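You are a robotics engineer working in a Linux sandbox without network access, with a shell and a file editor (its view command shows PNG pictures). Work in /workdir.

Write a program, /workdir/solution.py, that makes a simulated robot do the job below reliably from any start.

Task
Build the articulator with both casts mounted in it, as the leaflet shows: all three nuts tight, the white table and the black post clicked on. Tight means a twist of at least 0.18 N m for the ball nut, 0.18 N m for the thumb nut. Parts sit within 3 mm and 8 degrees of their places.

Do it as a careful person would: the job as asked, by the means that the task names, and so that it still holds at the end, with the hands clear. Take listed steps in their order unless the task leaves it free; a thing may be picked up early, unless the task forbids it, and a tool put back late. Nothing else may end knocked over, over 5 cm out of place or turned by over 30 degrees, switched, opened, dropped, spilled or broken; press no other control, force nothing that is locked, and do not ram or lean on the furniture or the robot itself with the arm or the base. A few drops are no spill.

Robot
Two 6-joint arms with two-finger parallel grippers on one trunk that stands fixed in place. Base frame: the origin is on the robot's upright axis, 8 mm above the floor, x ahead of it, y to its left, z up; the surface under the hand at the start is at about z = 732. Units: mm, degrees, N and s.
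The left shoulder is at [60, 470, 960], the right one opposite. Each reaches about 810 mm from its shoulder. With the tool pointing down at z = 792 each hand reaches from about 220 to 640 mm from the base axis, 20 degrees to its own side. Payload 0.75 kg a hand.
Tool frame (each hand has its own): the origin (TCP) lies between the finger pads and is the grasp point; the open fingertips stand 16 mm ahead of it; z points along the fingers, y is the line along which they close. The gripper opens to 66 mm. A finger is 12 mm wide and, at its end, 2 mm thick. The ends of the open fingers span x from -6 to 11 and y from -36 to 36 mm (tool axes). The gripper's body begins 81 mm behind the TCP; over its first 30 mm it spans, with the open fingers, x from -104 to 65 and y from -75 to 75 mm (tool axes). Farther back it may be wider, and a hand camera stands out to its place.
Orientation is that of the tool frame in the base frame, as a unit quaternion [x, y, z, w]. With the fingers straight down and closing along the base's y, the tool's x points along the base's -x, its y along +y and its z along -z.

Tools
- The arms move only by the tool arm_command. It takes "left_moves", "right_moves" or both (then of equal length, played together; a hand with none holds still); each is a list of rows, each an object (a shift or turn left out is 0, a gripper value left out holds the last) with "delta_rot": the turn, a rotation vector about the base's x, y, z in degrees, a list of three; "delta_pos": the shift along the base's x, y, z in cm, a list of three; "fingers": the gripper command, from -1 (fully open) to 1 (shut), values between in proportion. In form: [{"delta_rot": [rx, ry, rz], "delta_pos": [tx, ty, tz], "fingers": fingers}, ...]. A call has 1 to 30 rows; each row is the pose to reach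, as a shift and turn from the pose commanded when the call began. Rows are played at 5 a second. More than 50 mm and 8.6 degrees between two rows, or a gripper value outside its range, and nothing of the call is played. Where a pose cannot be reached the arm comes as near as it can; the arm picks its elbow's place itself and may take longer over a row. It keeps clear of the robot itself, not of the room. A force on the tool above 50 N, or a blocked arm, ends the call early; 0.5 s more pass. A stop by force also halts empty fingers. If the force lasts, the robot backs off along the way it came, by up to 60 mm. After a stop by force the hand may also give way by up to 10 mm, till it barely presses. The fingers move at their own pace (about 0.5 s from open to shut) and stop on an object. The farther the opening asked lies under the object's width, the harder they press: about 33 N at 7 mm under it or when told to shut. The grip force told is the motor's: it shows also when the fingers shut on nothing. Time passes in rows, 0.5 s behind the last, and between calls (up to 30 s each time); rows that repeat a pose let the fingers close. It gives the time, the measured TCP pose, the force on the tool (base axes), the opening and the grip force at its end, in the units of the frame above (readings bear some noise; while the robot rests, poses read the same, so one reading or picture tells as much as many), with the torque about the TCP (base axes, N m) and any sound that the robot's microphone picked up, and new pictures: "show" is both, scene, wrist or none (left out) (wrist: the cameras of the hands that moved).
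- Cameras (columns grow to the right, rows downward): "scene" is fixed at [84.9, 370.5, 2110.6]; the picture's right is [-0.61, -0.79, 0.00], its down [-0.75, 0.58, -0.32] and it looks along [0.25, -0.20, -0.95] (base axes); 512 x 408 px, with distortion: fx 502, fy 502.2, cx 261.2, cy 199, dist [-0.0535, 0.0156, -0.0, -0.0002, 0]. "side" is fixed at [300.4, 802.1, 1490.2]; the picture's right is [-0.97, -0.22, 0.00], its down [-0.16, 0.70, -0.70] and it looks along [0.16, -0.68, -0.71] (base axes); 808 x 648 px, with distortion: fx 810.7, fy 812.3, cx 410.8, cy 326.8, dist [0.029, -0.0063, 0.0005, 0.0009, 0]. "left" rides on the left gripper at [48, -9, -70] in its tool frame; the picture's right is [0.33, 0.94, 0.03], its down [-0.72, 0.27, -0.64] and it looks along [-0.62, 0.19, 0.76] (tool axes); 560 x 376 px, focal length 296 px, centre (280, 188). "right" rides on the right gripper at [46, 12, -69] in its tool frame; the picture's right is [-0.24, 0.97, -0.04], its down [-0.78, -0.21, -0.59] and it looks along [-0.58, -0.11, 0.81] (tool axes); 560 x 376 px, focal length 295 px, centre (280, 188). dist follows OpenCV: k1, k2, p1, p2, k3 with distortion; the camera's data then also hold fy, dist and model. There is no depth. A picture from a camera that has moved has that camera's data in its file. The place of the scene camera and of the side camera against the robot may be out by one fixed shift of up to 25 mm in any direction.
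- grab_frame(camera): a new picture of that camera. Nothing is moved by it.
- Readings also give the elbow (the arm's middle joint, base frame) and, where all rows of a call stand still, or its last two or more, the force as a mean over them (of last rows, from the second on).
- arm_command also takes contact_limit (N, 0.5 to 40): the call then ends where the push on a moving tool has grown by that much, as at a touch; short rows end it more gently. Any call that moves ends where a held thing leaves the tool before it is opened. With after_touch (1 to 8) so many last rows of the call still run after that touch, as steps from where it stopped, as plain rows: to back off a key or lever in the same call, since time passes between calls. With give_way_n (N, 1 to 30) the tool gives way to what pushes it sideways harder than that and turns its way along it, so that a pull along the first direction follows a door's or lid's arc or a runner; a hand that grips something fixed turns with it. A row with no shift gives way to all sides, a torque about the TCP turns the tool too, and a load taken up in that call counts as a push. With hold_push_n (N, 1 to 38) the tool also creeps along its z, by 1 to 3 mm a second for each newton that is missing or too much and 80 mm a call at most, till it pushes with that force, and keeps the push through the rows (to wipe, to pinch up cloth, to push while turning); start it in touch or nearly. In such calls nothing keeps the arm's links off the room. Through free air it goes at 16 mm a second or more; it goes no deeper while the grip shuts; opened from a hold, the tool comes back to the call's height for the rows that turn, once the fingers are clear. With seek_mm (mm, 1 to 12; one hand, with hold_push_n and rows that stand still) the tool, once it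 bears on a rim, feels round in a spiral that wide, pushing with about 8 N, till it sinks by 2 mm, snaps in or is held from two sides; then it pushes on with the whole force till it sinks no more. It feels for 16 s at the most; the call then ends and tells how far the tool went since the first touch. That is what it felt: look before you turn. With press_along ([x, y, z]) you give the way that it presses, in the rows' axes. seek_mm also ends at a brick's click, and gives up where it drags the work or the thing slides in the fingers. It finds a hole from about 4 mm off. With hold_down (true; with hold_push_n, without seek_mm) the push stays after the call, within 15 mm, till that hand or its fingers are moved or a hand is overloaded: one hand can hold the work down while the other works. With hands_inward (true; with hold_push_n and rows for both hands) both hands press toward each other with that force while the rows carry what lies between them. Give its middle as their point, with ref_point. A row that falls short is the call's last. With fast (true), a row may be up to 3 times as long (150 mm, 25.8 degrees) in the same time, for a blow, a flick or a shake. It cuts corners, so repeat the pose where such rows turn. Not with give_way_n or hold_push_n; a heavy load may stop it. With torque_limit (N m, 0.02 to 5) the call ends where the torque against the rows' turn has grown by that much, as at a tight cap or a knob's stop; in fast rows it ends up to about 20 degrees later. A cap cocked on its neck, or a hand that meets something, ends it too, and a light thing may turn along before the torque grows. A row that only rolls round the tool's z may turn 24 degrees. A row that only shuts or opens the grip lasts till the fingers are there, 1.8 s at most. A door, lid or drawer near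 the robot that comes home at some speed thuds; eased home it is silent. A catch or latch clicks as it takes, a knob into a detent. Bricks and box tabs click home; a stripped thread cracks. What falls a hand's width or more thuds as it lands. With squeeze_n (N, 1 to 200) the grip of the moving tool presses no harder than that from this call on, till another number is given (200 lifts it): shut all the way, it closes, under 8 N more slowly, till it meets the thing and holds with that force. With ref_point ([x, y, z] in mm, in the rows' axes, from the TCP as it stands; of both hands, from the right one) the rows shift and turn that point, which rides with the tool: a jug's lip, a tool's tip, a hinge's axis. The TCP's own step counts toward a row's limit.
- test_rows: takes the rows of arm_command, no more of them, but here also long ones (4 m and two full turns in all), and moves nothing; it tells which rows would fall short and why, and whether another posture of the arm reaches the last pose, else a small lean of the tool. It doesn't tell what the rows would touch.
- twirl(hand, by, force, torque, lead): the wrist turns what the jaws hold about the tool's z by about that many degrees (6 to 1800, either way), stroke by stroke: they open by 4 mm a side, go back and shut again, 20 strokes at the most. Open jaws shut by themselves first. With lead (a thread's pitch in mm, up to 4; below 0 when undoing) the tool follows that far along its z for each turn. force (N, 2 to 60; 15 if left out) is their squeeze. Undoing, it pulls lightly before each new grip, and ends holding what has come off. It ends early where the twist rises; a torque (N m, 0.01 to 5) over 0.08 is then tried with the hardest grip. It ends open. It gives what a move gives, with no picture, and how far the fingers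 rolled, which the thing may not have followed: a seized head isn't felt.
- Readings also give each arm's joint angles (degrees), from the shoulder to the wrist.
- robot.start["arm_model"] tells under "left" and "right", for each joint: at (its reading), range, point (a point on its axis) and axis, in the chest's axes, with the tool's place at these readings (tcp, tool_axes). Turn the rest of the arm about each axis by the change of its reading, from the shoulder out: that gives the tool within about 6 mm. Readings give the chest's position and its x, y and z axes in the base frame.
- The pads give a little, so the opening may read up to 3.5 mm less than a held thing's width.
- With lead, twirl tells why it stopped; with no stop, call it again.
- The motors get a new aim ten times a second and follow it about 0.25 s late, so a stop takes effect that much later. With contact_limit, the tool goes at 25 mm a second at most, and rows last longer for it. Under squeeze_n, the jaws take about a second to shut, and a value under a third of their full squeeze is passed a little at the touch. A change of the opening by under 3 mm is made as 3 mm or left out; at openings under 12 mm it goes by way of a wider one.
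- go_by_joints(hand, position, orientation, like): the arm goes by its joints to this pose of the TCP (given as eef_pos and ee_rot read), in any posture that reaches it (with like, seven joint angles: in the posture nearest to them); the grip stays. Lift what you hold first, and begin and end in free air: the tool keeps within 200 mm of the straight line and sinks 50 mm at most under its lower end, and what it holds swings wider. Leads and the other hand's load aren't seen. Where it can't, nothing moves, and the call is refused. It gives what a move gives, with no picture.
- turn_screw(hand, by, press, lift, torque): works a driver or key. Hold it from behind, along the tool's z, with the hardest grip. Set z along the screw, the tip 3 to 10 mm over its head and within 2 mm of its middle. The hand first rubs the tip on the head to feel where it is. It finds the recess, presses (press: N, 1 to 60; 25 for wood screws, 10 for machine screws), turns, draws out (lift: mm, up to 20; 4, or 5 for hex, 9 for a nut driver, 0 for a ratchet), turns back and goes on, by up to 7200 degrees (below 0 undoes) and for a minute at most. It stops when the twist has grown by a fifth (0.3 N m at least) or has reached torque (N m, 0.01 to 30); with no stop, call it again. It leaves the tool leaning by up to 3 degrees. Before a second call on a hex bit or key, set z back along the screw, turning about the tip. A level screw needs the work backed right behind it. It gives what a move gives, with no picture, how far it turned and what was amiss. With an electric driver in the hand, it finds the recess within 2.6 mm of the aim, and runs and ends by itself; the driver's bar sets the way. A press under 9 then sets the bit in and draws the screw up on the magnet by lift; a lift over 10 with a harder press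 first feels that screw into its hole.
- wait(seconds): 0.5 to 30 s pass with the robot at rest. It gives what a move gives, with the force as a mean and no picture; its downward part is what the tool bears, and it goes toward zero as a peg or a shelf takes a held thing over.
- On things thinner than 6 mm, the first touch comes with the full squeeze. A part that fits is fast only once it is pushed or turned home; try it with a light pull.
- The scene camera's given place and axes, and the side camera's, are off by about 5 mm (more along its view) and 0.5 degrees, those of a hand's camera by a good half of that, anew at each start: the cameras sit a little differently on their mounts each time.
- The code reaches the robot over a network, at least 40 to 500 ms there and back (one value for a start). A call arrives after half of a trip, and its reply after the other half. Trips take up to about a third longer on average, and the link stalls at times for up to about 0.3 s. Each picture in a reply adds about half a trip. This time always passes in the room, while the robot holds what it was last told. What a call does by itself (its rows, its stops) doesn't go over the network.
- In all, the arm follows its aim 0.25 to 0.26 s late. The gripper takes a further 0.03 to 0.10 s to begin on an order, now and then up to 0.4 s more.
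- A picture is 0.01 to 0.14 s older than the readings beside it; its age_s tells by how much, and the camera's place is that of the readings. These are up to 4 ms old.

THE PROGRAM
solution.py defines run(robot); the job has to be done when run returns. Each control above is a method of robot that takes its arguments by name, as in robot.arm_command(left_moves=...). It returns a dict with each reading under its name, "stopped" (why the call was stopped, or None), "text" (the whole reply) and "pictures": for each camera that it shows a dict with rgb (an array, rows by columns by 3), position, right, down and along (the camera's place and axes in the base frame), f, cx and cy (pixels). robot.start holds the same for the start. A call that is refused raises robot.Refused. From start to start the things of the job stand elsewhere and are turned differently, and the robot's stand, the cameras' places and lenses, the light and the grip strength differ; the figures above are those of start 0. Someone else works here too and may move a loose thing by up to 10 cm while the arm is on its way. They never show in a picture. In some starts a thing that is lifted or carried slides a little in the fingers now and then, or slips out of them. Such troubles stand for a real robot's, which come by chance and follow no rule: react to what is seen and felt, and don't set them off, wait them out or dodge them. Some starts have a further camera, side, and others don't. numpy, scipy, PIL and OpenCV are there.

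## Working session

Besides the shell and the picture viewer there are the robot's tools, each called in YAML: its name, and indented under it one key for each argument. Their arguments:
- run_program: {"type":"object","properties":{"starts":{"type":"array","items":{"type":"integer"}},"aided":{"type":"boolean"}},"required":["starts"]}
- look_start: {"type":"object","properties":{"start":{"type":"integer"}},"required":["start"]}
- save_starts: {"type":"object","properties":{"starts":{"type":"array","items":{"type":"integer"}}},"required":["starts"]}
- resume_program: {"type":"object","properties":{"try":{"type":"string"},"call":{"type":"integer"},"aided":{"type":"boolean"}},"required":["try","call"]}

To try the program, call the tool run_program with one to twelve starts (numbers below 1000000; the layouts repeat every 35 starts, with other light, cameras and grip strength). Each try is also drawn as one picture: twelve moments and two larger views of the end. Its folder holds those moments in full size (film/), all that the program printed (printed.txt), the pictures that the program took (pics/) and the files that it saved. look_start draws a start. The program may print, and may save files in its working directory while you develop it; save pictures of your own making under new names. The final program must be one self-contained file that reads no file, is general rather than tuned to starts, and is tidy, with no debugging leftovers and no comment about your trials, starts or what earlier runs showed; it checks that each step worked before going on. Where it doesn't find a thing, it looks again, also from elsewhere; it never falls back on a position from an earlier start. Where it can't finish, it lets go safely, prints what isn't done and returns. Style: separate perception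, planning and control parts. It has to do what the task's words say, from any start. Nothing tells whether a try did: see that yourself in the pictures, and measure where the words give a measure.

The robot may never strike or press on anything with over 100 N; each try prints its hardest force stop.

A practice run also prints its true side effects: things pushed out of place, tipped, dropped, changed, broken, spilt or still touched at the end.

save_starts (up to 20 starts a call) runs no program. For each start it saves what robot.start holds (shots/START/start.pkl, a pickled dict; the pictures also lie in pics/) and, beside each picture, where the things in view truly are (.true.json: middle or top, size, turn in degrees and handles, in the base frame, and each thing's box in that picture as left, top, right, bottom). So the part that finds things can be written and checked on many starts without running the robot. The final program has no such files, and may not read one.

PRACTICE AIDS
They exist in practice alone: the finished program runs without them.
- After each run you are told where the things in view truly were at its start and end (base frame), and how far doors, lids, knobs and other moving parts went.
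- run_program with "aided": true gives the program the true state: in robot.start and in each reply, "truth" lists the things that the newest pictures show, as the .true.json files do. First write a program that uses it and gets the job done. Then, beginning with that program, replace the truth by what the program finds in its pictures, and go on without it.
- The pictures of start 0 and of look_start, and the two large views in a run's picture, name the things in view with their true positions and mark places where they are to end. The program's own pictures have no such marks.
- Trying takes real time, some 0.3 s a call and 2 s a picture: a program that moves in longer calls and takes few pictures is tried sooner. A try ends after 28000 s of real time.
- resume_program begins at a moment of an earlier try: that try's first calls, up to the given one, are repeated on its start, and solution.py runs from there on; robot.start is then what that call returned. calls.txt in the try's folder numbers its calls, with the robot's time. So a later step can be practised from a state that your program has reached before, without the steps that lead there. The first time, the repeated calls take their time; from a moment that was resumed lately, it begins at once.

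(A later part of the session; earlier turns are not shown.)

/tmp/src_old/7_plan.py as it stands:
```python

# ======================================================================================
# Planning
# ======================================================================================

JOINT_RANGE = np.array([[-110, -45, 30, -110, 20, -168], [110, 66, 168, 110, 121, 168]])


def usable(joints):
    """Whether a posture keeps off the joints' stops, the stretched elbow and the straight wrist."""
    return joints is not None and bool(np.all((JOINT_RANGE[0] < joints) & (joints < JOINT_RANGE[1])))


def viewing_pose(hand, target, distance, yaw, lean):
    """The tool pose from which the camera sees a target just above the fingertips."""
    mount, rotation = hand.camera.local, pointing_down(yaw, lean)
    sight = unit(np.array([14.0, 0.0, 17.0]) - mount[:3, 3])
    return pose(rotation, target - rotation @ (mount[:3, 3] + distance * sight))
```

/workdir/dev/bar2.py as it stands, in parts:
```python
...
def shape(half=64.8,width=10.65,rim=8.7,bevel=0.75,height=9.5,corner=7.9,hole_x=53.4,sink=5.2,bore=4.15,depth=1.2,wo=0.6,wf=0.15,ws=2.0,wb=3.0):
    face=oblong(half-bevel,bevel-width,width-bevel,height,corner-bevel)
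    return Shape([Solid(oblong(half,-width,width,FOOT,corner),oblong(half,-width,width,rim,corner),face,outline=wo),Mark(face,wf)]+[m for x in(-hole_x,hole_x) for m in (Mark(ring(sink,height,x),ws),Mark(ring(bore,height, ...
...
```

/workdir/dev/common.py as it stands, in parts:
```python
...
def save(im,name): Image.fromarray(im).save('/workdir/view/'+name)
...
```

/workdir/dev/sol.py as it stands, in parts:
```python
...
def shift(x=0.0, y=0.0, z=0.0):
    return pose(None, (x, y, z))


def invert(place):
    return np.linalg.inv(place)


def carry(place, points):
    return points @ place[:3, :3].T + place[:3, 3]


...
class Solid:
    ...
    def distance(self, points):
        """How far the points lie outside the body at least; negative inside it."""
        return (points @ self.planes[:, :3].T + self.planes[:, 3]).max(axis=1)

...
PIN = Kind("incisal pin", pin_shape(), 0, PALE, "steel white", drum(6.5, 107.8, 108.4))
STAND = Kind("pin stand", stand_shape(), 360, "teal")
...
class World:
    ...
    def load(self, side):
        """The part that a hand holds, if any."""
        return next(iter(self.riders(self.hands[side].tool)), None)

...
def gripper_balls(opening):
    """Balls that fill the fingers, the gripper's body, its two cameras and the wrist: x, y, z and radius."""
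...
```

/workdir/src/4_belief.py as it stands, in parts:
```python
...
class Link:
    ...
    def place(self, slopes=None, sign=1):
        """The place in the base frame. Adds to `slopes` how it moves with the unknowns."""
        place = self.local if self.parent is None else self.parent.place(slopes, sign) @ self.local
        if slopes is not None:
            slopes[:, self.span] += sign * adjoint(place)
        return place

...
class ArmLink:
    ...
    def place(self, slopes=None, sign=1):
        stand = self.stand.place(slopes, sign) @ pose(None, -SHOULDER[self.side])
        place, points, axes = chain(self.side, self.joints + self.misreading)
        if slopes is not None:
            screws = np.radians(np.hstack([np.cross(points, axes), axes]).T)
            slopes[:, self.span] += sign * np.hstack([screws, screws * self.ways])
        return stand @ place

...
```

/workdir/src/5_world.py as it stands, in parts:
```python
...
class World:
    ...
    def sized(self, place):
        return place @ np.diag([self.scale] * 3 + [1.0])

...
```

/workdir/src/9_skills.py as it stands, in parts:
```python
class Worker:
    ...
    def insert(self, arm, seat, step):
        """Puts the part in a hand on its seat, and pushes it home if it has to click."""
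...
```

```bash
cd /workdir/dev; cat > tt.py <<'E'
import sys,glob,pickle,os
import hx
from hx import *
run=sys.argv[1]; names=sys.argv[2].split(',')
a,b=(int(x) for x in sys.argv[3:5]) if len(sys.argv)>3 else (0,9999)
fs=sorted(glob.glob(f'/workdir/runs/{run}/[wf][0-9]*.pkl'),key=lambda s:os.path.basename(s)[1:5])
last={}
for fn in fs:
    n=int(os.path.basename(fn)[1:5])
    if not a<=n<=b: continue
    T=pickle.load(open(fn,'rb'))[-1]
    for t in T:
        if any(k in t['name'] for k in names):
            c=np.array(t['centre']); k=t['name']
            if k not in last or np.linalg.norm(last[k][1]-c)>1: print(n,k,c.round(1),round(t['yaw']),'last seen',last.get(k,(None,))[0])
            last[k]=(n,c)
E
OPENBLAS_NUM_THREADS=1 python tt.py 049_start164 "stand,incisal,prop,pin table,thumb" 2>&1 | tail -50
```

```text
28 incisal pin [343.  70. 798.] -92 last seen None
28 pin table [660. 205. 741.] -171 last seen None
28 thumb nut [551.  28. 741.] 89 last seen None
28 prop post [272. 119. 741.] 159 last seen None
590 pin table [660. 204. 771.] -171 last seen 586
592 pin table [352. -23. 796.] 102 last seen 590
593 pin table [352. -24. 770.] 103 last seen 592
599 pin table [352. -23. 768.] 104 last seen 593
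610 incisal pin [350.  80. 798.] -89 last seen 599
610 pin table [353. -21. 768.] 108 last seen 599
617 incisal pin [363.  94. 798.] -85 last seen 610
617 pin table [351. -27. 771.] 105 last seen 610
628 incisal pin [387. 128. 798.] -78 last seen 617
628 pin table [352. -38. 756.] 106 last seen 617
630 incisal pin [386. 129. 798.] -79 last seen 628
655 pin table [353. -40. 785.] 108 last seen 652
656 pin table [354. -20. 797.] 142 last seen 655
657 pin table [352. -18. 767.] 142 last seen 656
667 pin table [352. -20. 756.] 140 last seen 657
741 incisal pin [383. 128. 798.] -80 last seen 736
743 incisal pin [382. 127. 798.] -80 last seen 741
760 thumb nut [549.  27. 767.] 89 last seen 757
763 thumb nut [495. 297. 778.] 178 last seen 760
764 thumb nut [495. 298. 753.] 179 last seen 763
770 thumb nut [497. 299. 741.] 179 last seen 764
776 thumb nut [497. 297. 771.] 179 last seen 773
777 thumb nut [298. -25. 894.] -169 last seen 776
778 thumb nut [298. -25. 875.] -169 last seen 777
788 thumb nut [297. -25. 865.] -139 last seen 778
798 thumb nut [298. -25. 864.] -107 last seen 788
878 prop post [273. 118. 771.] 158 last seen 873
880 prop post [512. 347. 776.] 178 last seen 878
881 prop post [510. 347. 750.] 179 last seen 880
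886 prop post [512. 346. 741.] 179 last seen 881
899 prop post [513. 345. 771.] 178 last seen 896
901 prop post [492. 294. 783.] 3 last seen 899
902 prop post [492. 293. 757.] 2 last seen 901
909 prop post [494. 293. 749.] 2 last seen 902
915 prop post [495. 292. 779.] 2 last seen 911
917 prop post [244. -30. 914.] -129 last seen 915
918 prop post [244. -29. 886.] -128 last seen 917
923 prop post [244. -29. 871.] -128 last seen 918
946 incisal pin [388. 163. 798.] -66 last seen 942
979 incisal pin [388. 164. 853.] -67 last seen 975
982 incisal pin [352. -22. 950.] -170 last seen 979
983 incisal pin [351. -22. 918.] -170 last seen 982
986 incisal pin [352. -21. 901.] -170 last seen 983
990 incisal pin [353. -21. 817.] -173 last seen 986
```

```bash
cd /workdir; W=200 ./lg 9_start164 583 668; ls runs/049_start164 | grep -E "^o0(59|60|61|62)"
```

```text
 583 look frame 0.41 bel (302.3 -26.3 784) y94 t0 | d (-2.3 1.3 0) y94 t0
 583 look black plate 0.26 bel (300.3 -26.2 758.1) y94 t0.5 | d (-2.3 1.2 -1.1) y-86 t0 inframe (0.1 0.2 15.2) loc (0.3 0.1 15.1)
 583 DUMP == white table t 1213.5 real 1734
 583 pick left white table lean 22 tilt 0 q [-25. 64. 45. 3. 49. 9.]
 585 look white table 0.38 bel (661.3 205.1 741.3) y1 t0 | d (-1.3 -0.1 -0.3) y-171 t0
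 586 look white table 0.49 bel (661 205.1 741.3) y1 t0 | d (-1 -0.1 -0.3) y-171 t0
 586 settle (0.2 -0.4 0.7)
 588 settle (0.2 -0.1 -0.1)
 589 shut 28.7 F(-14.5 7.3 3.2) T01 w27.4 tip(662.3 203.9 739.4)
 590 burden 0 
 590 look white table 0.20 bel (660.7 203.7 772.1) y1 t0.5 | d (-0.7 0.3 -1.1) y-171 t0
 590 insert
 590 hover
 592 look white table 0.15 bel (354.6 -22.1 797) y-86 t1.2 | d (-2.6 -0.9 -1) y102 t0
 592 look frame 0.36 bel (302.3 -26.3 783.9) y94 t0 | d (-2.3 1.3 0.1) y94 t0
 593 look white table 0.15 bel (354.5 -23.4 770.8) y-86 t0 | d (-2.5 -0.6 -0.8) y103 t1
 593 look frame 0.25 bel (302.3 -26.3 783.9) y94 t0 | d (-2.3 1.3 0.1) y94 t0
 594 settle (0.2 -0.2 0.2)
 595 wiggle F(-4.9 6.4 11.3) T07 w27.4 tip(353.4 -27.4 760.1)
 596 wiggled F(-9.9 13.5 7.8) T0.06 w27.4 tip(352.7 -26.2 758.9)
 598 lower False (-0.1 -2.2 11.8) lean 22 tilt 0 F(3.3 -4.6 -4.3) T0.09 w27.4 tip(353.5 -27.3 765.7)
 599 look white table 0.11 bel (353.8 -22.6 770) y-85 t16.9 | d (-1.8 -0.4 -2) y104 t16
 599 look frame 0.26 bel (302.3 -26.3 784) y94 t0 | d (-2.3 1.3 0) y94 t0
 605 settle (-0.9 0.4 0.5)
 606 wiggle F(-10.1 11.7 12.8) T08 w27.4 tip(353.4 -28.8 760.3)
 607 wiggled F(-11.7 10.1 9.1) T0.19 w27.4 tip(352.8 -26.5 759.5)
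 609 lower False (-2.1 0 9.2) lean 38 tilt 1 F(5.7 -9 -6.3) T0.13 w27.4 tip(351.5 -25.6 763.4)
 610 look white table 0.11 bel (356.4 -16.5 769.9) y-80 t20.3 | d (-3.4 -4.5 -1.9) y108 t20
 610 look frame 0.25 bel (302.3 -26.3 784.1) y94 t0 | d (-2.3 2.3 -0.1) y94 t0
 612 settle (-0.2 -0.3 -0.3)
 613 wiggle F(-8.9 8.1 10) T0.06 w27.4 tip(354.8 -32 762.6)
 614 wiggled F(-9.3 7.7 9.6) T0.17 w27.4 tip(353.5 -31.3 762.4)
 616 lower False (1.7 -4.3 11.1) lean 59 tilt 1 F(7 -8.8 -7.4) T0.23 w27.4 tip(354.1 -33.8 766.8)
 617 look white table 0.06 bel (355.5 -22.4 772.7) y-85 t2.9 | d (-4.5 -4.6 -1.7) y105 t12
 617 look frame 0.30 bel (302.3 -26.3 784.1) y94 t0 | d (-2.3 2.3 -0.1) y94 t0
 619 settle (0 0 0.1)
 620 wiggle F(-8.5 8.9 11.4) T-0.1 w27.4 tip(352.6 -35.8 760.3)
 621 wiggled F(-9.2 7.1 10.3) T0.15 w27.4 tip(350.8 -34.4 760.4)
 622 lower True (0.8 -3.7 5) lean 62 tilt 1 F(2.5 -1.1 10.6) T-0.26 w27.4 tip(351.5 -36.2 759)
 623 press left 12 F(0.8 -0.8 17) T0.15 w27.4 tip(351.6 -36.5 759.1)
 624 press left 22 F(5 -7.3 23.6) T0.04 w27.4 tip(351.3 -35.4 754.8)
 625 press left 30 F(8.8 -9.4 35.1) T-0.22 w27.4 tip(351.5 -35.3 754.7)
 625 let_go
 628 look frame 0.30 bel (301.8 -25.9 784.1) y88 t0 | d (-1.8 1.9 -0.1) y94 t0
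 628 look white table 0.19 bel (357 -28.7 758.2) y-92 t0.7 | d (-5 -9.3 -2.2) y106 t0 inframe (-17.8 -53.3 15.2) loc (-1.2 -57.7 16.5)
 630 look frame 0.12 bel (302.2 -25.3 784.1) y95 t0 | d (-2.2 1.3 -0.1) y94 t0
 630 look white table -0.27 bel (354.3 -21.1 756.3) y-85 t0 | d (-2.3 -16.9 -0.3) y106 t0 inframe (-17.8 -53.3 15.2) loc (0 -54.6 14.5)
 633 look frame 0.42 bel (302.5 -25.5 784.1) y94 t0 | d (-2.5 1.5 -0.1) y94 t0
 633 look white table -0.27 bel (354.5 -21.4 756.2) y-86 t0 | d (-2.5 -16.6 -0.2) y106 t0 inframe (-17.8 -53.3 15.2) loc (0 -54.6 14.5)
 633 TROUBLE the white table does not sit right
 633 recover
 638 DUMP == white table t 1348.2 real 1900
 638 search
 644 suspects (355.5 -50.4 6) (217.5 147.6 14) (235.5 114.6 50)
 649 found 0.94 bel (354.8 -39.3 755.7) y-1 t0.1 | d (-2.8 1.3 0.3) y106 t0
 650 look frame 0.58 bel (302.6 -25.6 784.1) y95 t0 | d (-2.6 1.6 -0.1) y94 t0
 650 look black plate 0.27 bel (300.7 -25.3 757) y95 t0.1 | d (-2.7 1.3 0) y-86 t0 inframe (0.1 0.2 15.2) loc (0.4 0 13.8)
 650 pick left white table lean 8 tilt 0 q [-64. 58. 53. 11. 63. -31.]
 651 look white table 0.48 bel (354.5 -39.5 756.4) y-1 t0.3 | d (-2.5 1.5 -0.4) y106 t0
 652 look white table 0.53 bel (354 -39.2 757.1) y-0 t0.6 | d (-2 1.2 -1.1) y106 t0
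 652 settle (1 -0.5 0.5)
 653 settle (-0.2 0.4 0.1)
 654 shut 28.7 F(0.8 -1 1.8) T0.03 w27.4 tip(356.1 -42.1 754.7)
 655 burden 0.3 
 655 look white table 0.24 bel (354 -40.7 786.5) y1 t0.7 | d (-1 0.7 -1.5) y108 t0
 655 insert
 655 hover
 656 look white table 0.23 bel (355 -21.9 799.4) y35 t0.4 | d (-1 1.9 -2.4) y142 t0
 656 look frame 0.05 bel (302.5 -25.7 784.1) y94 t0 | d (-2.5 1.7 -0.1) y94 t0
 657 look white table 0.26 bel (353.5 -19.5 767.8) y35 t0.4 | d (-1.5 1.5 -0.8) y142 t1
 657 look frame 0.05 bel (302.4 -25.7 784.1) y94 t0 | d (-2.4 1.7 -0.1) y94 t0
 661 settle (-0.1 0 0.1)
 662 wiggle F(-3.1 5.2 10.7) T0.02 w27.4 tip(356.8 -22 757.7)
 663 wiggled F(-0.1 -2.2 0.8) T07 w27.4 tip(355.8 -21.4 755.2)
 664 !! heard: snap
 664 lower True (-0.8 0.3 0.8) lean 8 tilt 0 F(-0.9 -4.6 14.5) T0.06 w27.4 tip(355.8 -20.9 753.4)
 664 let_go
 667 look frame 0.30 bel (302.3 -25.6 784.1) y94 t0 | d (-2.3 1.6 -0.1) y95 t0
 667 look white table 0.39 bel (353.8 -21.4 757.3) y34 t0.8 | d (-1.8 1.4 -1.3) y140 t0 inframe (-0.6 -54.5 15.2) loc (0.3 -54.1 15.6)
 667 DUMP == yellow cast t 1447.1 real 1971
 667 pick right yellow cast lean 0 tilt -10 q [ 31. 30. 110. -19. 43. 18.]
o0590_white.jpg
o0592_frame.jpg
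o0592_white.jpg
o0593_frame.jpg
o0593_white.jpg
o0599_frame.jpg
o0599_white.jpg
o0610_frame.jpg
o0610_white.jpg
o0617_frame.jpg
o0617_white.jpg
o0628_frame.jpg
o0628_white.jpg
```

```bash
cd /workdir; cat src/8_control.py
```

```text
# ======================================================================================
# Control
# ======================================================================================

class Trouble(Exception):
    """A step did not come off as it should."""


STROKE = 165.0  # the tool rolls from minus this to this while it turns a nut
THREAD_PITCH = 1.0


class Arm:
    """Drives one arm. Its joints are soft and stick, so each aim leads its joint by a learnt angle."""

    LINK_WEIGHTS = (7.8, 7.4, 8.3)  # N: upper arm, forearm, hand
    SAG = np.array([0.0, 0.145, 0.105, 0.65, 0.35, 0.0])  # degrees for each N m of the arm's own weight
    SOFTNESS = np.array([0.29, 0.29, 0.19, 1.3, 0.62, 1.44])  # degrees for each N m of a load
    STICTION = np.array([0.15, 0.6, 0.18, 0.14, 0.18, 0.19])  # degrees
    LIFT = np.array([0.0, -0.2, 0.0, 0.0, 0.0, 0.0])  # degrees: the shoulder rubs harder on its way up
    NEGLIGIBLE = np.array([0.012, 0.03, 0.02, 0.04, 0.04, 0.12])  # degrees
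    ASTRAY = spread(12.0, 2.5)  # a tool that ends farther off than this is blocked, or a row fell short

    def __init__(self, robot, hand):
        self.robot, self.hand, self.side, self.partner = robot, hand, hand.side, None
        self.joints = joint_reading(robot.start, self.side)
        self.ways = np.zeros(6)
        self.burden, self.pace, self.clicked = 0.0, 1.0, False
        self.learnt = {way: np.zeros(6) for way in (-1, 1)}
        self.aim = self.joints + self.lead(self.joints, self.ways)
        self.take_reply(robot.start)

    @property
    def tool(self):
        self.hand.take_posture(self.joints, self.ways, self.opening)
        return self.hand.tool.place()

    @property
    def twist(self):
        """The torque against tightening, in N m."""
        return self.reply[f"{self.side}_torque"][2]

    def take_reply(self, reply):
        joints = joint_reading(reply, self.side)
        self.ways = np.where(np.abs(joints - self.joints) > 0.2, np.sign(joints - self.joints), self.ways)
        self.reply, self.joints, self.opening = reply, joints, reply[f"{self.side}_gripper_width"]
        self.hand.take_posture(self.joints, self.ways, self.opening)

    def weight_torques(self, joints):
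        tool, points, axes = chain(self.side, joints)
        centres = (points[1] + points[2]) / 2, (points[2] + points[3]) / 2, carry(tool, np.array([-5.0, 0, -105.0]))
        torques = np.zeros(6)
        for weight, centre, count in zip(self.LINK_WEIGHTS, centres, (2, 3, 6)):
            torques[:count] -= weight * np.cross(axes, centre - points)[:count, 2] / 1000
        return torques

    def learnt_lead(self, ways):
        return ((1 + ways) * self.learnt[1] + (1 - ways) * self.learnt[-1]) / 2

    def lead(self, joints, ways):
        """How far the aim has to lie from the joints to turn them these ways, or to leave them at rest."""
        weight = self.weight_torques(joints)
        return (ways * (self.STICTION + 0.06 * np.abs(weight)) - self.SAG * weight + self.LIFT + self.learnt_lead(ways)
                - self.burden * self.give(joints, FINGERTIP))

    def give(self, joints, point):
        """How far the joints yield to each newton that bears down on a point which rides with the tool."""
        tool, points, axes = chain(self.side, joints)
        return -self.SOFTNESS * np.cross(axes, carry(tool, point) - points)[:, 2] / 1000

    def thrust(self, joints, force, point):
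        """The lead with which the joints push such a point straight down."""
        return self.lead(joints, np.array([0, 1, 1, 0, 0, 0]) * min(1.0, force / 5)) + force * self.give(joints, point)

    def slack_aim(self):
        """The aim with which the arm stays where it is and presses on nothing. A stop leaves it so."""
        return self.joints - self.SAG * self.weight_torques(self.joints)

    def rows_between(self, first, last, speed):
        step = to_twist(invert(forward(self.side, first)) @ forward(self.side, last))
        turn = max(np.degrees(np.linalg.norm(step[3:])), abs(last[5] - first[5]))
        count = int(max(np.linalg.norm(step[:3]) / 49, turn / 8.5) / speed) + 1
        if count == 1:
            return [last]
        aims = np.linspace(first, last, count + 1 + count // 8)
        return [row for pair in zip(aims, aims[1:]) for row in self.rows_between(*pair, speed)]

    def play(self, aims, opening=None, **options):
        """Sends the aims, with as many rows between them as the robot's limits ask for."""
        speed = 2.5 if options.get("fast") else self.pace
        rows = [row for pair in zip([self.aim, *aims], aims) for row in self.rows_between(*pair, speed)]
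        grip = {} if opening is None else {"fingers": float(np.clip(1 - 2 * opening / FULL_OPENING, -1, 1))}
        show = options.pop("show", "none")
        while rows:
            batch, rows = rows[:30], rows[30:]
            origin = forward(self.side, self.aim)
            moves = [dict(delta_pos=((tool[:3, 3] - origin[:3, 3]) / 10).tolist(),
                          delta_rot=np.degrees(to_twist(pose(tool[:3, :3] @ origin[:3, :3].T))[3:]).tolist(), **grip)
                     for tool in (forward(self.side, aim) for aim in batch)]
            try:
                reply = self.robot.arm_command(**{f"{self.side}_moves": moves}, **options,
                                               show="none" if rows else show)
            except self.robot.Refused as refusal:
                raise Trouble(f"a move was refused: {refusal}") from refusal
            self.clicked |= any(sound in reply["text"].partition("heard")[2] for sound in ("snap", "click"))
            for arm in (self, self.partner):
                arm.take_reply(reply)
                if reply["stopped"]:
                    arm.aim = arm.slack_aim()
            if reply["stopped"]:
                return False
            self.aim = batch[-1]
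        return True

    def follow(self, path, free=True, rest=2, push=0.0, **options):
        """Takes the joints along a path. In free air, it learns the lead from where they end."""
        start, aims = self.joints, []
        for before, joints in zip([start, *path], path):
            ways = np.sign(joints - before) * (np.abs(joints - before) > self.NEGLIGIBLE)
            aims.append(joints + self.lead(joints, ways) + push * self.give(joints, FINGERTIP))
        if not self.play(aims + aims[-1:] * rest, **options):
            raise Trouble(f"the {self.side} arm was stopped: {self.reply['stopped']}")
        if not free or not rest:
            return
        lag = path[-1] - self.joints
        if self.error(lag + self.learnt_lead(ways)) < 1:
            for way in self.learnt:
                self.learnt[way] += np.where(ways == way, 0.25, 0.08 * np.abs(ways)) * lag
            return
        self.start_afresh()
        self.follow(path[-1:], False, rest, **options)
        if self.error(path[-1] - self.joints) > 1.4:
            self.start_afresh()
            raise Trouble(f"something is in the way of the {self.side} hand")

    def error(self, lag):
        """How far off a lag of the joints puts the tool, as a share of what can be expected at the most."""
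        off = invert(forward(self.side, self.joints)) @ forward(self.side, self.joints + lag)
        return np.linalg.norm(to_twist(off) / self.ASTRAY)

    def start_afresh(self):
        """Forgets the learnt leads, and twitches till friction stops the call: that puts the aim where the arm is."""
        self.learnt = {way: np.zeros(6) for way in (-1, 1)}
        self.play([self.aim + (0, -0.3, -0.6, 0, 0.6, 0), self.aim] * 3, contact_limit=0.5)

    def joints_for(self, tool):
        joints = self.hand.joints_near(tool)
        if np.linalg.norm(self.hand.tool_at(joints)[:3, 3] - tool[:3, 3]) > 40:
            raise Trouble(f"the {self.side} arm cannot reach that far")
        return joints

    def line(self, goal, step):
        start = self.tool
        twist = to_twist(invert(start) @ goal)
        count = int(max(np.linalg.norm(twist[:3]) / step, np.degrees(np.linalg.norm(twist[3:])) / 7.5)) + 1
        return [self.joints_for(start @ from_twist(twist * k / count)) for k in range(1, count + 1)]

    def move(self, goal, step=20.0, **options):
        """Takes the tool along a straight line."""
        self.follow(self.line(goal, step), **options)

    def miss(self, goal, point):
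        """How far a point that rides with the tool is from where it should be."""
        return carry(self.tool, point) - carry(goal, point)

    def settle(self, goal, point, tolerance, tries=6):
        """Brings a point that rides with the tool right over its place."""
        for _ in range(tries):
            miss = self.miss(goal, point)
            if np.linalg.norm(miss[:2]) < tolerance and abs(miss[2]) < 0.5 + 2 * tolerance:
                break
            self.move(goal)

    def shot(self):
        """A picture from where the arm rests."""
        if self.side not in (self.reply.get("pictures") or {}):
            self.play([self.aim], show="wrist")
        return Shot(self.side, View(self.reply["pictures"][self.side]), self.joints, self.ways, self.opening)

    def grip(self, opening, **options):
        return self.play([self.aim] * 2, opening, **options)

    def relax(self):
        """Stops pressing, but does not turn back."""
        self.burden, self.pace, self.clicked = 0.0, 1.0, False
        self.play([np.append((self.joints + self.lead(self.joints, np.zeros(6)))[:5], self.aim[5])] * 2)

    def lift(self, height, pace):
        """Lifts a load that is to be carried at a share of the full pace, and learns its weight from the arm's sag."""
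        goal, self.pace = shift(z=height) @ self.tool, pace
        self.move(goal, 8, free=False, show="wrist")
        loaded = forward(self.side, self.joints + self.give(self.joints, FINGERTIP))
        each = loaded[2, 3] - forward(self.side, self.joints)[2, 3]
        self.burden = np.clip((self.miss(goal, FINGERTIP)[2] + 1.0) / each, 0, 2 / pace)

    def wiggle(self, goal, point):
        """Rubs a point that rides with the tool round in a small spiral over its goal, so that a hole finds its peg."""
        tool = shift(z=self.miss(goal, point)[2]) @ goal
        about = pose(None, carry(tool, point))
        rubs = [pose(rot_z(1.5 * np.sin(phase / 35)), rot_z(phase) @ (0.6 + phase / 450, 0, 0))
                for phase in range(0, 1080, 40)]
        self.follow([self.joints_for(about @ rub @ invert(about) @ tool) for rub in rubs], free=False, rest=0, push=3.5)

    def press(self, force, point=FINGERTIP):
        return self.play([self.joints + self.thrust(self.joints, force, point)] * 3)

    def push_home(self, point, forces):
        """Pushes harder and harder till a click is heard."""
        height = self.tool[2, 3]
        for force in forces:
            if self.clicked or self.tool[2, 3] < height - 7 or not self.press(force, point):
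                break

    def withdraw(self):
        self.relax()
        self.move(shift(z=6) @ self.tool, 3, rest=0)
        self.move(self.tool @ shift(z=-55), 12, show="wrist")

    def tug(self):
        """Pulls lightly upward. Tells whether what the hand holds is fast."""
        height = self.tool[2, 3]
        self.move(shift(z=8) @ self.tool, 4, free=False)
        return self.tool[2, 3] < height + 5.5

    def descend(self, depth):
        """Lowers the tool by a depth at most, till it or its load rests on something."""
        start = self.tool
        for goal in (shift(z=-drop) @ start for drop in np.arange(8, depth, 8)):
            self.move(goal, 4, free=False)
            if self.miss(goal, FINGERTIP)[2] > 5:
                break

    def spin(self, start, angles, force, point, **options):
        """Turns the tool from a posture about the line through the wrist and a point, and pushes that point down."""
        tool, points, _ = chain(self.side, start)
        wrist, axis = pose(None, points[3]), unit(carry(tool, point) - points[3])
        path = [inverse(self.side, wrist @ from_twist([0, 0, 0, *np.radians(angle) * axis]) @ invert(wrist) @ tool)
                for angle in angles]
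        return self.play([joints + self.thrust(joints, force, point) for joints in path], **options)

    def upright_at(self, point, roll):
        """The tool pose that has the nut pad at a point, with the last joint at an angle."""
        yaw = heading(point - SHOULDER[self.side]) - roll - self.hand.arm.misreading[5]
        rotation = pointing_down(yaw, np.degrees(NUT_PAD[0] / (WRIST_TO_TOOL + NUT_PAD[2])))
        return pose(rotation, point - rotation @ NUT_PAD)
```

```bash
cd /workdir/dev; OPENBLAS_NUM_THREADS=1 python tt.py 049_start168 "incisal,pin table,wax" 2>&1 | tail -40; cd ..; W=200 ./lg 9_start168 318 430 "settle"
```

```text
27 wax bite [ 532. -218.  759.] 77 last seen None
27 incisal pin [356. 110. 803.] -80 last seen None
27 pin table [303. 105. 756.] -134 last seen None
34 incisal pin [331. 108. 803.] -72 last seen 30
34 pin table [280. 110. 756.] -140 last seen 30
347 incisal pin [334. 108. 803.] -72 last seen 346
347 pin table [284. 110. 756.] -140 last seen 346
353 incisal pin [337. 108. 803.] -71 last seen 347
353 pin table [283. 112. 785.] -140 last seen 347
355 pin table [313. -65. 801.] -17 last seen 353
356 pin table [313. -65. 773.] -17 last seen 355
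367 pin table [314. -66. 773.] -18 last seen 356
376 pin table [310. -66. 762.] -18 last seen 367
413 wax bite [ 530. -218.  786.] 78 last seen 410
415 wax bite [310. -10. 843.] 0 last seen 413
416 wax bite [310. -12. 815.] -1 last seen 415
421 wax bite [312. -12. 802.] -1 last seen 416
642 incisal pin [337. 108. 858.] -72 last seen 639
645 incisal pin [311. -65. 952.] -148 last seen 642
646 incisal pin [310. -65. 921.] -148 last seen 645
654 incisal pin [309. -66. 902.] -149 last seen 646
658 incisal pin [310. -66. 823.] -149 last seen 654
 320 wiggle F(-1.3 -3.1 11) T02 w50.8 tip(310.2 -7.9 761.1)
 321 wiggled F(-8.6 -11.4 2.6) T0.08 w50.8 tip(308.3 -11.5 756)
 322 lower True (-1.5 -2 0.1) lean 0 tilt 0 F(-7.9 -15.4 7) T-0.12 w50.8 tip(308.5 -11.1 756)
 322 let_go
 325 look frame 0.54 bel (309.6 -11.4 789.1) y0 t0 | d (1.4 -3.6 -0.1) y-1 t0
 325 look black plate 0.35 bel (309.4 -10.1 763) y0 t0.5 | d (1.6 -2.9 -1) y180 t0 inframe (0 0.2 15.1) loc (-0.2 -0.5 15)
 325 DUMP == white table t 948.9 real 1582
 325 pick left white table lean 15 tilt 0 q [-57. 28. 112. 5. 24. -19.]
 327 look white table -0.27 bel (299.7 106.9 754.7) y-0 t0 | d (-19.7 3.1 1.3) y-140 t0
 327 search
 331 suspects (275 110.9 6) (356 137.9 6) (206 101.9 6)
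 337 found 1.55 bel (277.2 112.4 759.2) y132 t1.1 | d (2.8 -2.4 -3.2) y-140 t0
 337 TROUBLE the white table has been moved
 337 recover
 342 DUMP == white table t 1018.5 real 1626
 344 look frame 0.93 bel (309.4 -11.6 788.9) y0 t0 | d (1.6 -3.4 0.1) y-1 t0
 344 look black plate 0.22 bel (309.2 -10.1 762.7) y-0 t0.5 | d (1.8 -2.9 -0.7) y180 t0 inframe (0 0.2 15.1) loc (-0.2 -0.4 14.9)
 344 pick left white table lean 7 tilt -1 q [-55. 31. 104. -13. 44. 90.]
 346 look white table 0.54 bel (278.1 113.4 759.1) y132 t0.3 | d (1.9 -3.4 -3.1) y-140 t0
 347 look white table 0.41 bel (279.6 113.2 758.1) y132 t0.9 | d (4.4 -3.2 -2.1) y-140 t0
 352 shut 29 F(6.6 -7.5 0.1) T0.01 w27.5 tip(279.7 113 754.3)
 353 burden 0 
 353 look white table 0.19 bel (279.7 114.1 787.2) y132 t1 | d (3.3 -2.1 -2.2) y-140 t0
 353 insert
 353 hover
 355 look white table 0.16 bel (308.8 -63.8 802.8) y-105 t2.1 | d (4.2 -1.2 -1.8) y-17 t1
 355 look frame 0.49 bel (309.4 -11.7 788.7) y0 t0 | d (1.6 -3.3 0.3) y-1 t0
 356 look white table 0.21 bel (308.9 -62.6 775.3) y-105 t0.2 | d (4.1 -2.4 -2.3) y-17 t1
 356 look frame 0.43 bel (309.4 -11.7 788.7) y-0 t0 | d (1.6 -3.3 0.3) y-1 t0
 363 wiggle F(-2 3.9 10.6) T0.03 w27.5 tip(313.4 -66 763.6)
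 364 wiggled F(6.4 -17 1) T0.03 w27.5 tip(309.9 -64.4 762.8)
 366 lower False (-0.1 -1.2 13.7) lean 7 tilt -0 F(6.9 -16.9 -2.9) T01 w27.5 tip(310.9 -65.6 770.8)
 367 look white table 0.17 bel (311.7 -63.6 774.1) y-105 t16.3 | d (2.3 -2.4 -1.1) y-18 t16
 367 look frame 0.45 bel (309.5 -11.7 788.8) y-0 t0 | d (1.5 -2.3 0.2) y-1 t0
 370 wiggle F(0.1 -0.8 11) T0.09 w27.5 tip(312.3 -67.6 766)
 371 wiggled F(2.3 -13.6 -1.4) T0.08 w27.5 tip(308.8 -64.7 761)
 372 lower True (-1.7 -0.8 3) lean 23 tilt -0 F(-5 9.1 10.4) T03 w27.5 tip(309 -65.4 760.4)
 373 !! heard: snap
 373 press left 12 F(0.2 -2.2 17.8) T08 w27.5 tip(308.4 -65 758.9)
 373 let_go
 376 look frame 0.56 bel (309.4 -12 788.8) y-1 t0 | d (1.6 -2 0.2) y-1 t0
 376 look white table 0.27 bel (307.8 -64.3 761.7) y-106 t1.1 | d (2.2 -1.7 0.3) y-18 t0 inframe (-0.1 -54 16) loc (-0.7 -54.3 15.4)
 376 DUMP == yellow cast t 1103 real 1731
 376 pick right yellow cast lean 0 tilt -10 q [ 46. 22. 125. -12. 24. -57.]
 378 look yellow cast 0.74 bel (332.7 -224.2 757.5) y-68 t0 | d (3.3 -1.8 0.5) y-68 t0
 379 look yellow cast 0.66 bel (332.7 -224.2 757.3) y-68 t0 | d (3.3 -1.8 0.7) y-68 t0
 381 shut 47.8 F(-5.9 -3.4 5) T0.03 w46.8 tip(335.3 -223.2 754)
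 382 burden 0.1 
 382 look yellow cast 0.30 bel (333.7 -222.6 786) y-68 t0.3 | d (3.3 -2.4 0) y-68 t0
 382 insert
 382 hover
 383 look yellow cast 0.30 bel (308.4 -9.9 823.1) y-1 t0.3 | d (2.6 -2.1 1.9) y-1 t0
 383 look frame 0.67 bel (308.9 -12.1 788.3) y-1 t0 | d (2.1 -1.9 0.7) y-1 t0
 384 look yellow cast 0.29 bel (307.5 -10.1 794.4) y-1 t0.2 | d (3.5 -1.9 1.6) y-1 t0
 384 look frame 0.38 bel (308.6 -12.1 788.4) y-1 t0 | d (2.4 -1.9 0.6) y-1 t0
 391 lower True (-0.2 0 -1.1) lean -0 tilt -10 F(2.6 2.7 9.1) T0.04 w46.8 tip(308.9 -9.9 778)
 391 let_go
 394 look frame 1.02 bel (308.4 -12.1 788.5) y-1 t0 | d (2.6 -1.9 0.5) y-1 t0
 394 look yellow cast 0.50 bel (308.6 -10 781.6) y-1 t0.1 | d (2.4 -2 1.4) y-1 t0 inframe (0 0.2 25.1) loc (0.1 0.3 24)
 394 DUMP == wax bite t 1147.8 real 1768
 394 pick right wax bite lean 8 tilt -0 q [ 31. 53. 61. -9. 70. 137.]
 397 look wax bite 0.60 bel (529 -215.7 758) y77 t0.2 | d (3 -2.3 1) y77 t0
 398 look wax bite 0.56 bel (529 -215.8 757.8) y77 t0.3 | d (3 -2.2 1.2) y77 t0
 400 shut 46 F(10.3 6.4 9.1) T05 w53.4 tip(528 -217.3 753)
 400 TROUBLE the fingers did not close on the wax bite
 400 recover
 405 DUMP == wax bite t 1182.7 real 1790
 407 look frame 1.22 bel (308.3 -12.2 788.6) y-1 t0 | d (2.7 -1.8 0.4) y-1 t0
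 407 look yellow cast 0.42 bel (308.5 -10.1 782) y-1 t0.1 | d (2.5 -1.9 1) y-1 t0 inframe (0 0.2 25.1) loc (0.2 0.3 24.3)
 407 pick right wax bite lean -0 tilt 5 q [ 28. 53. 61. 1. 69. -49.]
 409 look wax bite 0.68 bel (528.9 -215.9 757.7) y77 t0.3 | d (3.1 -2.1 1.3) y77 t0
 410 look wax bite 0.59 bel (528.9 -215.9 757.7) y77 t0.4 | d (3.1 -2.1 1.3) y77 t0
 412 shut 46 F(-5 -2.8 2.2) T0.03 w45.2 tip(527.5 -216.4 753.7)
 413 burden 0.7 
 413 look wax bite 0.29 bel (527.4 -215.6 785.6) y78 t0.4 | d (2.6 -2.4 0.4) y78 t0
 413 insert
 413 hover
 415 look wax bite 0.28 bel (307.5 -7.7 841.6) y-0 t0.1 | d (2.5 -2.3 1.4) y0 t0
 415 look frame 0.47 bel (308.3 -12.3 788.6) y-1 t0 | d (2.7 -1.7 0.4) y-1 t0
 416 look wax bite 0.30 bel (307.1 -9.7 813.4) y-1 t0.2 | d (2.9 -2.3 1.6) y-1 t0
 416 look frame 0.43 bel (308.2 -12.3 788.6) y-1 t0 | d (2.8 -1.7 0.4) y-1 t0
 418 lower True (1 0.3 -0.4) lean 0 tilt 5 F(2.6 2.9 5.7) T01 w45.2 tip(308.8 -9.1 796.1)
 418 let_go
 421 look frame 0.86 bel (308.2 -12.3 788.6) y-1 t0 | d (2.8 -1.7 0.4) y-1 t0
 421 look wax bite 0.28 bel (308.6 -9.5 800.4) y-1 t0.1 | d (3.4 -2.5 1.6) y-1 t0 inframe (1 -0.4 58.2) loc (0.3 0.3 56.7)
 421 DUMP == blue cast t 1232.2 real 1830
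 421 pick right blue cast lean 22 tilt 0 q [ 14. 60. 50. 4. 48. -16.]
 422 look blue cast 0.37 bel (684.8 -300.5 760.5) y-153 t0 | d (2.2 -2.5 -0.5) y-152 t0
 423 look blue cast 0.30 bel (684.9 -300.4 760.5) y-153 t0 | d (2.1 -2.6 -0.5) y-152 t0
 425 shut 47.4 F(6 0.9 1.3) T0.04 w46.2 tip(688.3 -298.4 755.5)
 426 burden 0.4 
 426 look blue cast 0.17 bel (684.8 -298.7 789.2) y-151 t0.4 | d (3.2 -2.3 -0.2) y-152 t0
 426 insert
 426 hover
 428 look blue cast 0.17 bel (306.5 -12.3 863) y-1 t0.5 | d (3.5 -2.7 0) y-2 t0
 428 look frame 0.10 bel (308.2 -12.3 788.5) y-1 t0 | d (2.8 -1.7 0.5) y-1 t0
 429 look blue cast 0.18 bel (308.2 -10.4 836.3) y-1 t0.4 | d (3.8 -2.6 0.7) y-2 t0
 429 look frame 0.52 bel (308.1 -12.3 788.6) y-1 t0 | d (2.9 -1.7 0.4) y-1 t0
```

```bash
cd /workdir; W=200 ./lg 9_start168 20 45 "settle"; echo; W=200 ./lg 9_start169 20 40 "settle"; cd dev; OPENBLAS_NUM_THREADS=1 python tt.py 049_start169 "incisal,pin table" 0 360 2>&1 | tail; sed -n 28,36p ../runs/049_start168/calls.txt | cut -c1-200
```

```text
 22 scale 0.995 bench 739.5 [-0.6 -0.1 0.3 2.2 0.3 0.5] [-0.7 -0. -0.3 2.6 1.6 -1.8]
 27 found 1.14 bel (399.8 -137.7 746) y-113 t89.6 | d (3.2 -1.3 0) y-122 t91
 27 pick left frame lean -8 tilt 0 q [ -55. 56. 57. -10. 61. -127.]
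 29 look frame 0.16 bel (363.3 -19.5 788.5) y-176 t0 | d (2.7 -2.5 0.5) y-176 t0
 30 look frame 0.11 bel (363.3 -19.5 788.4) y-176 t0 | d (2.7 -2.5 0.6) y-176 t0
 32 shut 59.2 F(-4.1 7.8 6.1) T-0.11 w58.8 tip(363.8 -22.7 743.1)
 34 burden 6.2 F(0.8 -3.7 -10) T0.02 w58.5 tip(322.9 -3.9 760.3)
 34 look frame 0.17 bel (322.7 -2 806.3) y-173 t1.1 | d (3.3 -2 0.7) y-173 t1
 34 put_down
 38 look frame 0.18 bel (310 -15.3 829.8) y-0 t0.9 | d (2 -1.7 1.2) y0 t1
 39 look frame 0.15 bel (310.9 -13.2 802.4) y-0 t0.8 | d (2.1 -1.8 0.6) y0 t1

 22 scale 0.967 bench 732.9 [ 0.8 0.2 0. -1.1 0.9 2.5] [-0.5 -0.1 -0.5 3.5 -1.1 -1.5]
 26 found 1.19 bel (660.8 205 743) y-122 t96.7 | d (0.2 -6 -4) y-30 t91
 26 pick right frame lean 0 tilt 0 q [ 53. 49. 73. -4. 59. -35.]
 28 look frame 0.24 bel (379.4 -66.2 780.6) y-1 t0 | d (-3.4 -3.8 0.4) y-2 t0
 29 look frame 0.16 bel (379.3 -66.2 780.4) y-1 t0 | d (-3.3 -3.8 0.6) y-2 t0
 34 shut 58 F(4.6 7.4 0.3) T05 w55.7 tip(379.1 -64.3 734.6)
 36 burden 4.7 F(-0.3 0.9 -10.2) T0.03 w55.7 tip(372.8 -65.7 757.1)
 36 look frame 0.11 bel (372.5 -66.6 803.4) y-2 t1.3 | d (-2.5 -4.4 -0.4) y-2 t1
 36 put_down
 38 look frame 0.13 bel (311.5 -11.1 817.4) y45 t0.5 | d (-2.5 -3.9 -0.4) y45 t1
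 39 look frame 0.09 bel (313 -9.6 792.6) y45 t0.7 | d (-2 -3.4 0.4) y45 t1
26 incisal pin [318. 148. 795.] -107 last seen None
26 pin table [231. -92. 739.] 169 last seen None
335 pin table [ 202. -140.  739.] 172 last seen 334
357 pin table [ 201. -142.  769.] 172 last seen 351
358 pin table [345. -48. 792.] 140 last seen 357
359 pin table [345. -46. 766.] 140 last seen 358
28 158.9 s arm_command
29 164.5 s arm_command
30 166.5 s arm_command
31 168.6 s arm_command
32 170.0 s arm_command
33 173.2 s arm_command
34 175.2 s arm_command
35 182.4 s arm_command
36 189.1 s arm_command
```

```bash
cd /workdir; sed -n 276,302p src/7_plan.py; cd runs/049_start168; python -c "
from PIL import Image
a=[Image.open(f) for f in ('o0030_frame.jpg','o0034_frame.jpg')]
im=Image.new('RGB',(1680,564))
for i,x in enumerate(a): im.paste(x.resize((840,564)),(840*i,0))
im.save('/workdir/view/a.png')"
```

```text
        return least

    def drag(self, side, start):
        """The slide over bare bench that brings the frame from a place to where a hand can lift it."""
        room, inward = self.bench.room(self.layout(self.world.part(FRAME))), (SHOULDER[side] - start[:3, 3]) * (1, 1, 0)
        ways = np.array([rot_z(yaw) @ unit(inward) for yaw in range(-60, 61, 10)])
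        slides = ways[:, None] * np.arange(0, 130, 5)[:, None]
        margins = self.bench.read(room, slides[:, :, None] + carry(self.world.sized(start), SOLE)).min(axis=2)
        free = np.minimum.accumulate(margins, axis=1) >= np.clip(margins[0, 0], 4, 10)
        slides = np.vstack([np.zeros(3), slides[free]])
        costs = np.linalg.norm(inward - slides, axis=1).clip(HEAVING_REACH - 10) + 0.2 * np.linalg.norm(slides, axis=1)
        return shift(*slides[costs.argmin()])

    def relay_spots(self, part, layout):
        """Bare spots of the bench that lie well for both hands or for one."""
        spots, room = self.bench.spots, self.bench.room(layout) - np.hypot(*part.shape.corners[:, :2].T).max()
        reaches = [abs(np.linalg.norm((spots - shoulder)[..., :2], axis=-1) - 470) for shoulder in SHOULDER.values()]
        costs, result = np.where(room > 10, 1.5 * (65 - room).clip(0), np.inf), []
        for reach in [np.maximum(*reaches)] * 4 + [reach + 0.2 * np.maximum(*reaches) for reach in reaches] * 2:
            cell = np.unravel_index(np.argmin(costs + reach), costs.shape)
            if costs[cell] < np.inf:
                result.append(spots[cell] + self.world.bench_height * UP)
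                costs[np.linalg.norm(spots - spots[cell], axis=-1) < 55] = np.inf
        return result

    def way(self, part, start, seat, obstacles, sides, step, spots, relays=2, early=None):
        """The first leg of the best way to a seat with so many relays at most, and that way's whole cost.
```

View /workdir/view/a.png

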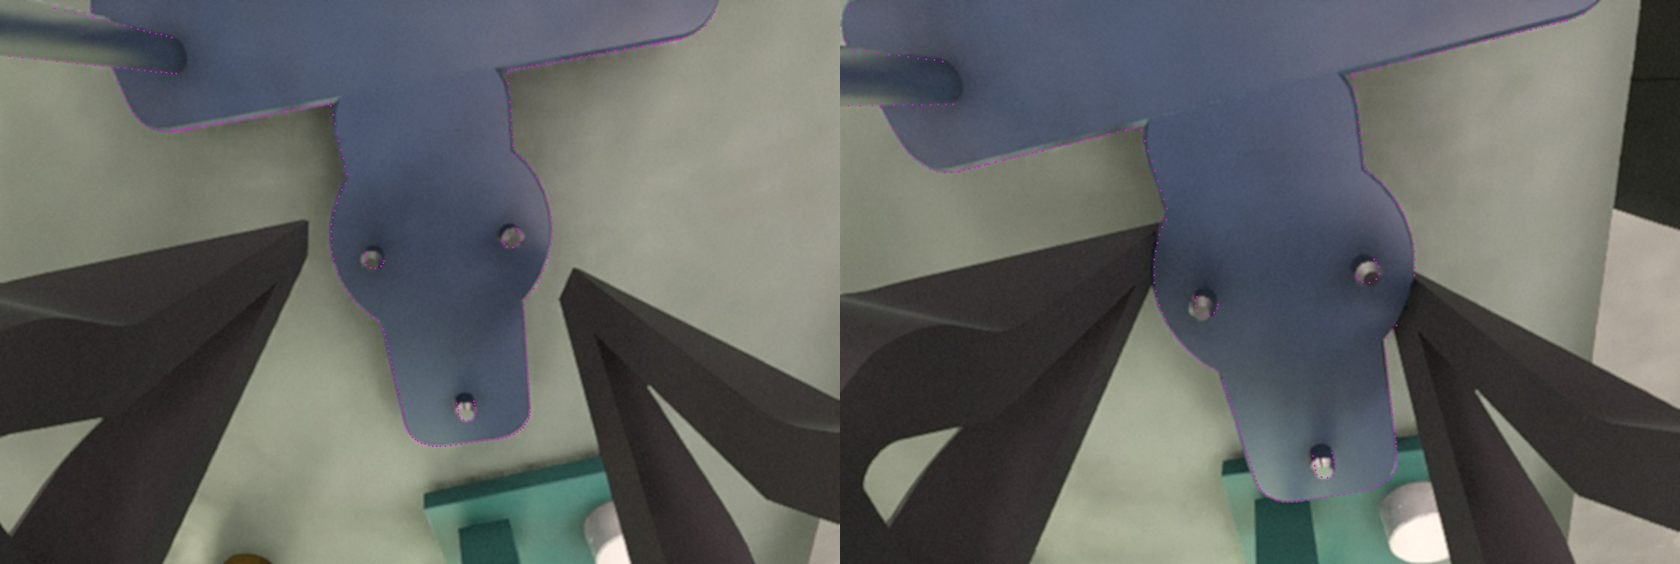

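```bash
cd /workdir/dev; cat > /tmp/t1.py <<'E'
import sys; sys.path.insert(0,'/workdir/dev')
import hx
from hx import *
W,sh,idx,T=pickle.load(open('/workdir/runs/049_start168/'+os.path.basename(glob.glob('/workdir/runs/049_start168/w0034_*')[0]),'rb'))
tool=W.hands['left'].tool.place(); print(tool)
b=gripper_balls(59)
for p in W.parts:
    if p.kind in (PIN,STAND):
        for dz in (0,-17):
            loc=carry(invert(W.sized(p.place())),carry(shift(z=dz)@tool,b[:,:3]))
            g=np.min([s.distance(loc)-b[:,3] for s in p.shape.solids],axis=0); print(p.kind.name,dz,g.min(),b[g.argmin()])
E
OPENBLAS_NUM_THREADS=1 python /tmp/t1.py; cd ..; grep -n "def parts" -A8 src/5_world.py; grep -n "def lose" -A8 src/4_belief.py src/5_world.py; grep -n "STAND" src/*.py
```

```text
[[ -0.3  -1.   -0.1 324.7]
 [ -1.    0.3  -0.1   1.1]
 [  0.1   0.   -1.  776.7]
 [  0.    0.    0.    1. ]]
pin stand 0 45.59096272738984 [ -6.9  41.1 -19.    6. ]
pin stand -17 40.020523041972126 [ -9.7  45.7 -28.    6. ]
incisal pin 0 -11.37661666322979 [ -82.    0. -108.   32.]
incisal pin -17 -18.440333394919993 [ -82.    0. -108.   32.]
111:    def parts(self):
112-        """The parts whose place is known."""
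113-        return [part for part in self.kit if part.known]
114-
115-    def part(self, kind):
116-        return next(part for part in self.kit if part.kind is kind)
117-
118-    def riders(self, base):
119-        return [part for part in self.kit if part.parent is base]
src/5_world.py:34:    def lose(self):
src/5_world.py-35-        """From now on its place is unknown. It keeps the one where it was last."""
src/5_world.py-36-        self.local, self.parent = self.place(), None
src/5_world.py-37-
src/5_world.py-38-
src/5_world.py-39-@dataclass
src/5_world.py-40-class Shot:
src/5_world.py-41-    """A hand camera's picture with the posture it was taken in."""
src/5_world.py-42-
src/2_shapes.py:186:STAND = Kind("pin stand", stand_shape(), 360, "teal")
src/5_world.py:96:KIT = (FRAME, RED_PLATE, YELLOW_CAST, WAX, ARM, STAND, PIN, BLACK_PLATE, BLUE_CAST, CROSS_BAR, BALL_NUT, BALL_NUT,
src/5_world.py:190:        screens = [screen[:2] for screen in self.screens(hand, part) if screen[0] is not STAND.shape]
src/5_world.py:212:                        0.004 if part.kind is STAND else 0.0009)
src/6_find.py:30:            if part.kind is not STAND:
src/6_find.py:61:        stand = self.world.part(STAND)
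src/6_find.py:135:        pin, stand = self.world.part(PIN), self.world.part(STAND)
src/6_find.py:145:            elif not part.known and self.world.part(STAND).known:
src/9_skills.py:74:            if len(missing) < 3 and not {FRAME, STAND} & set(missing):
```

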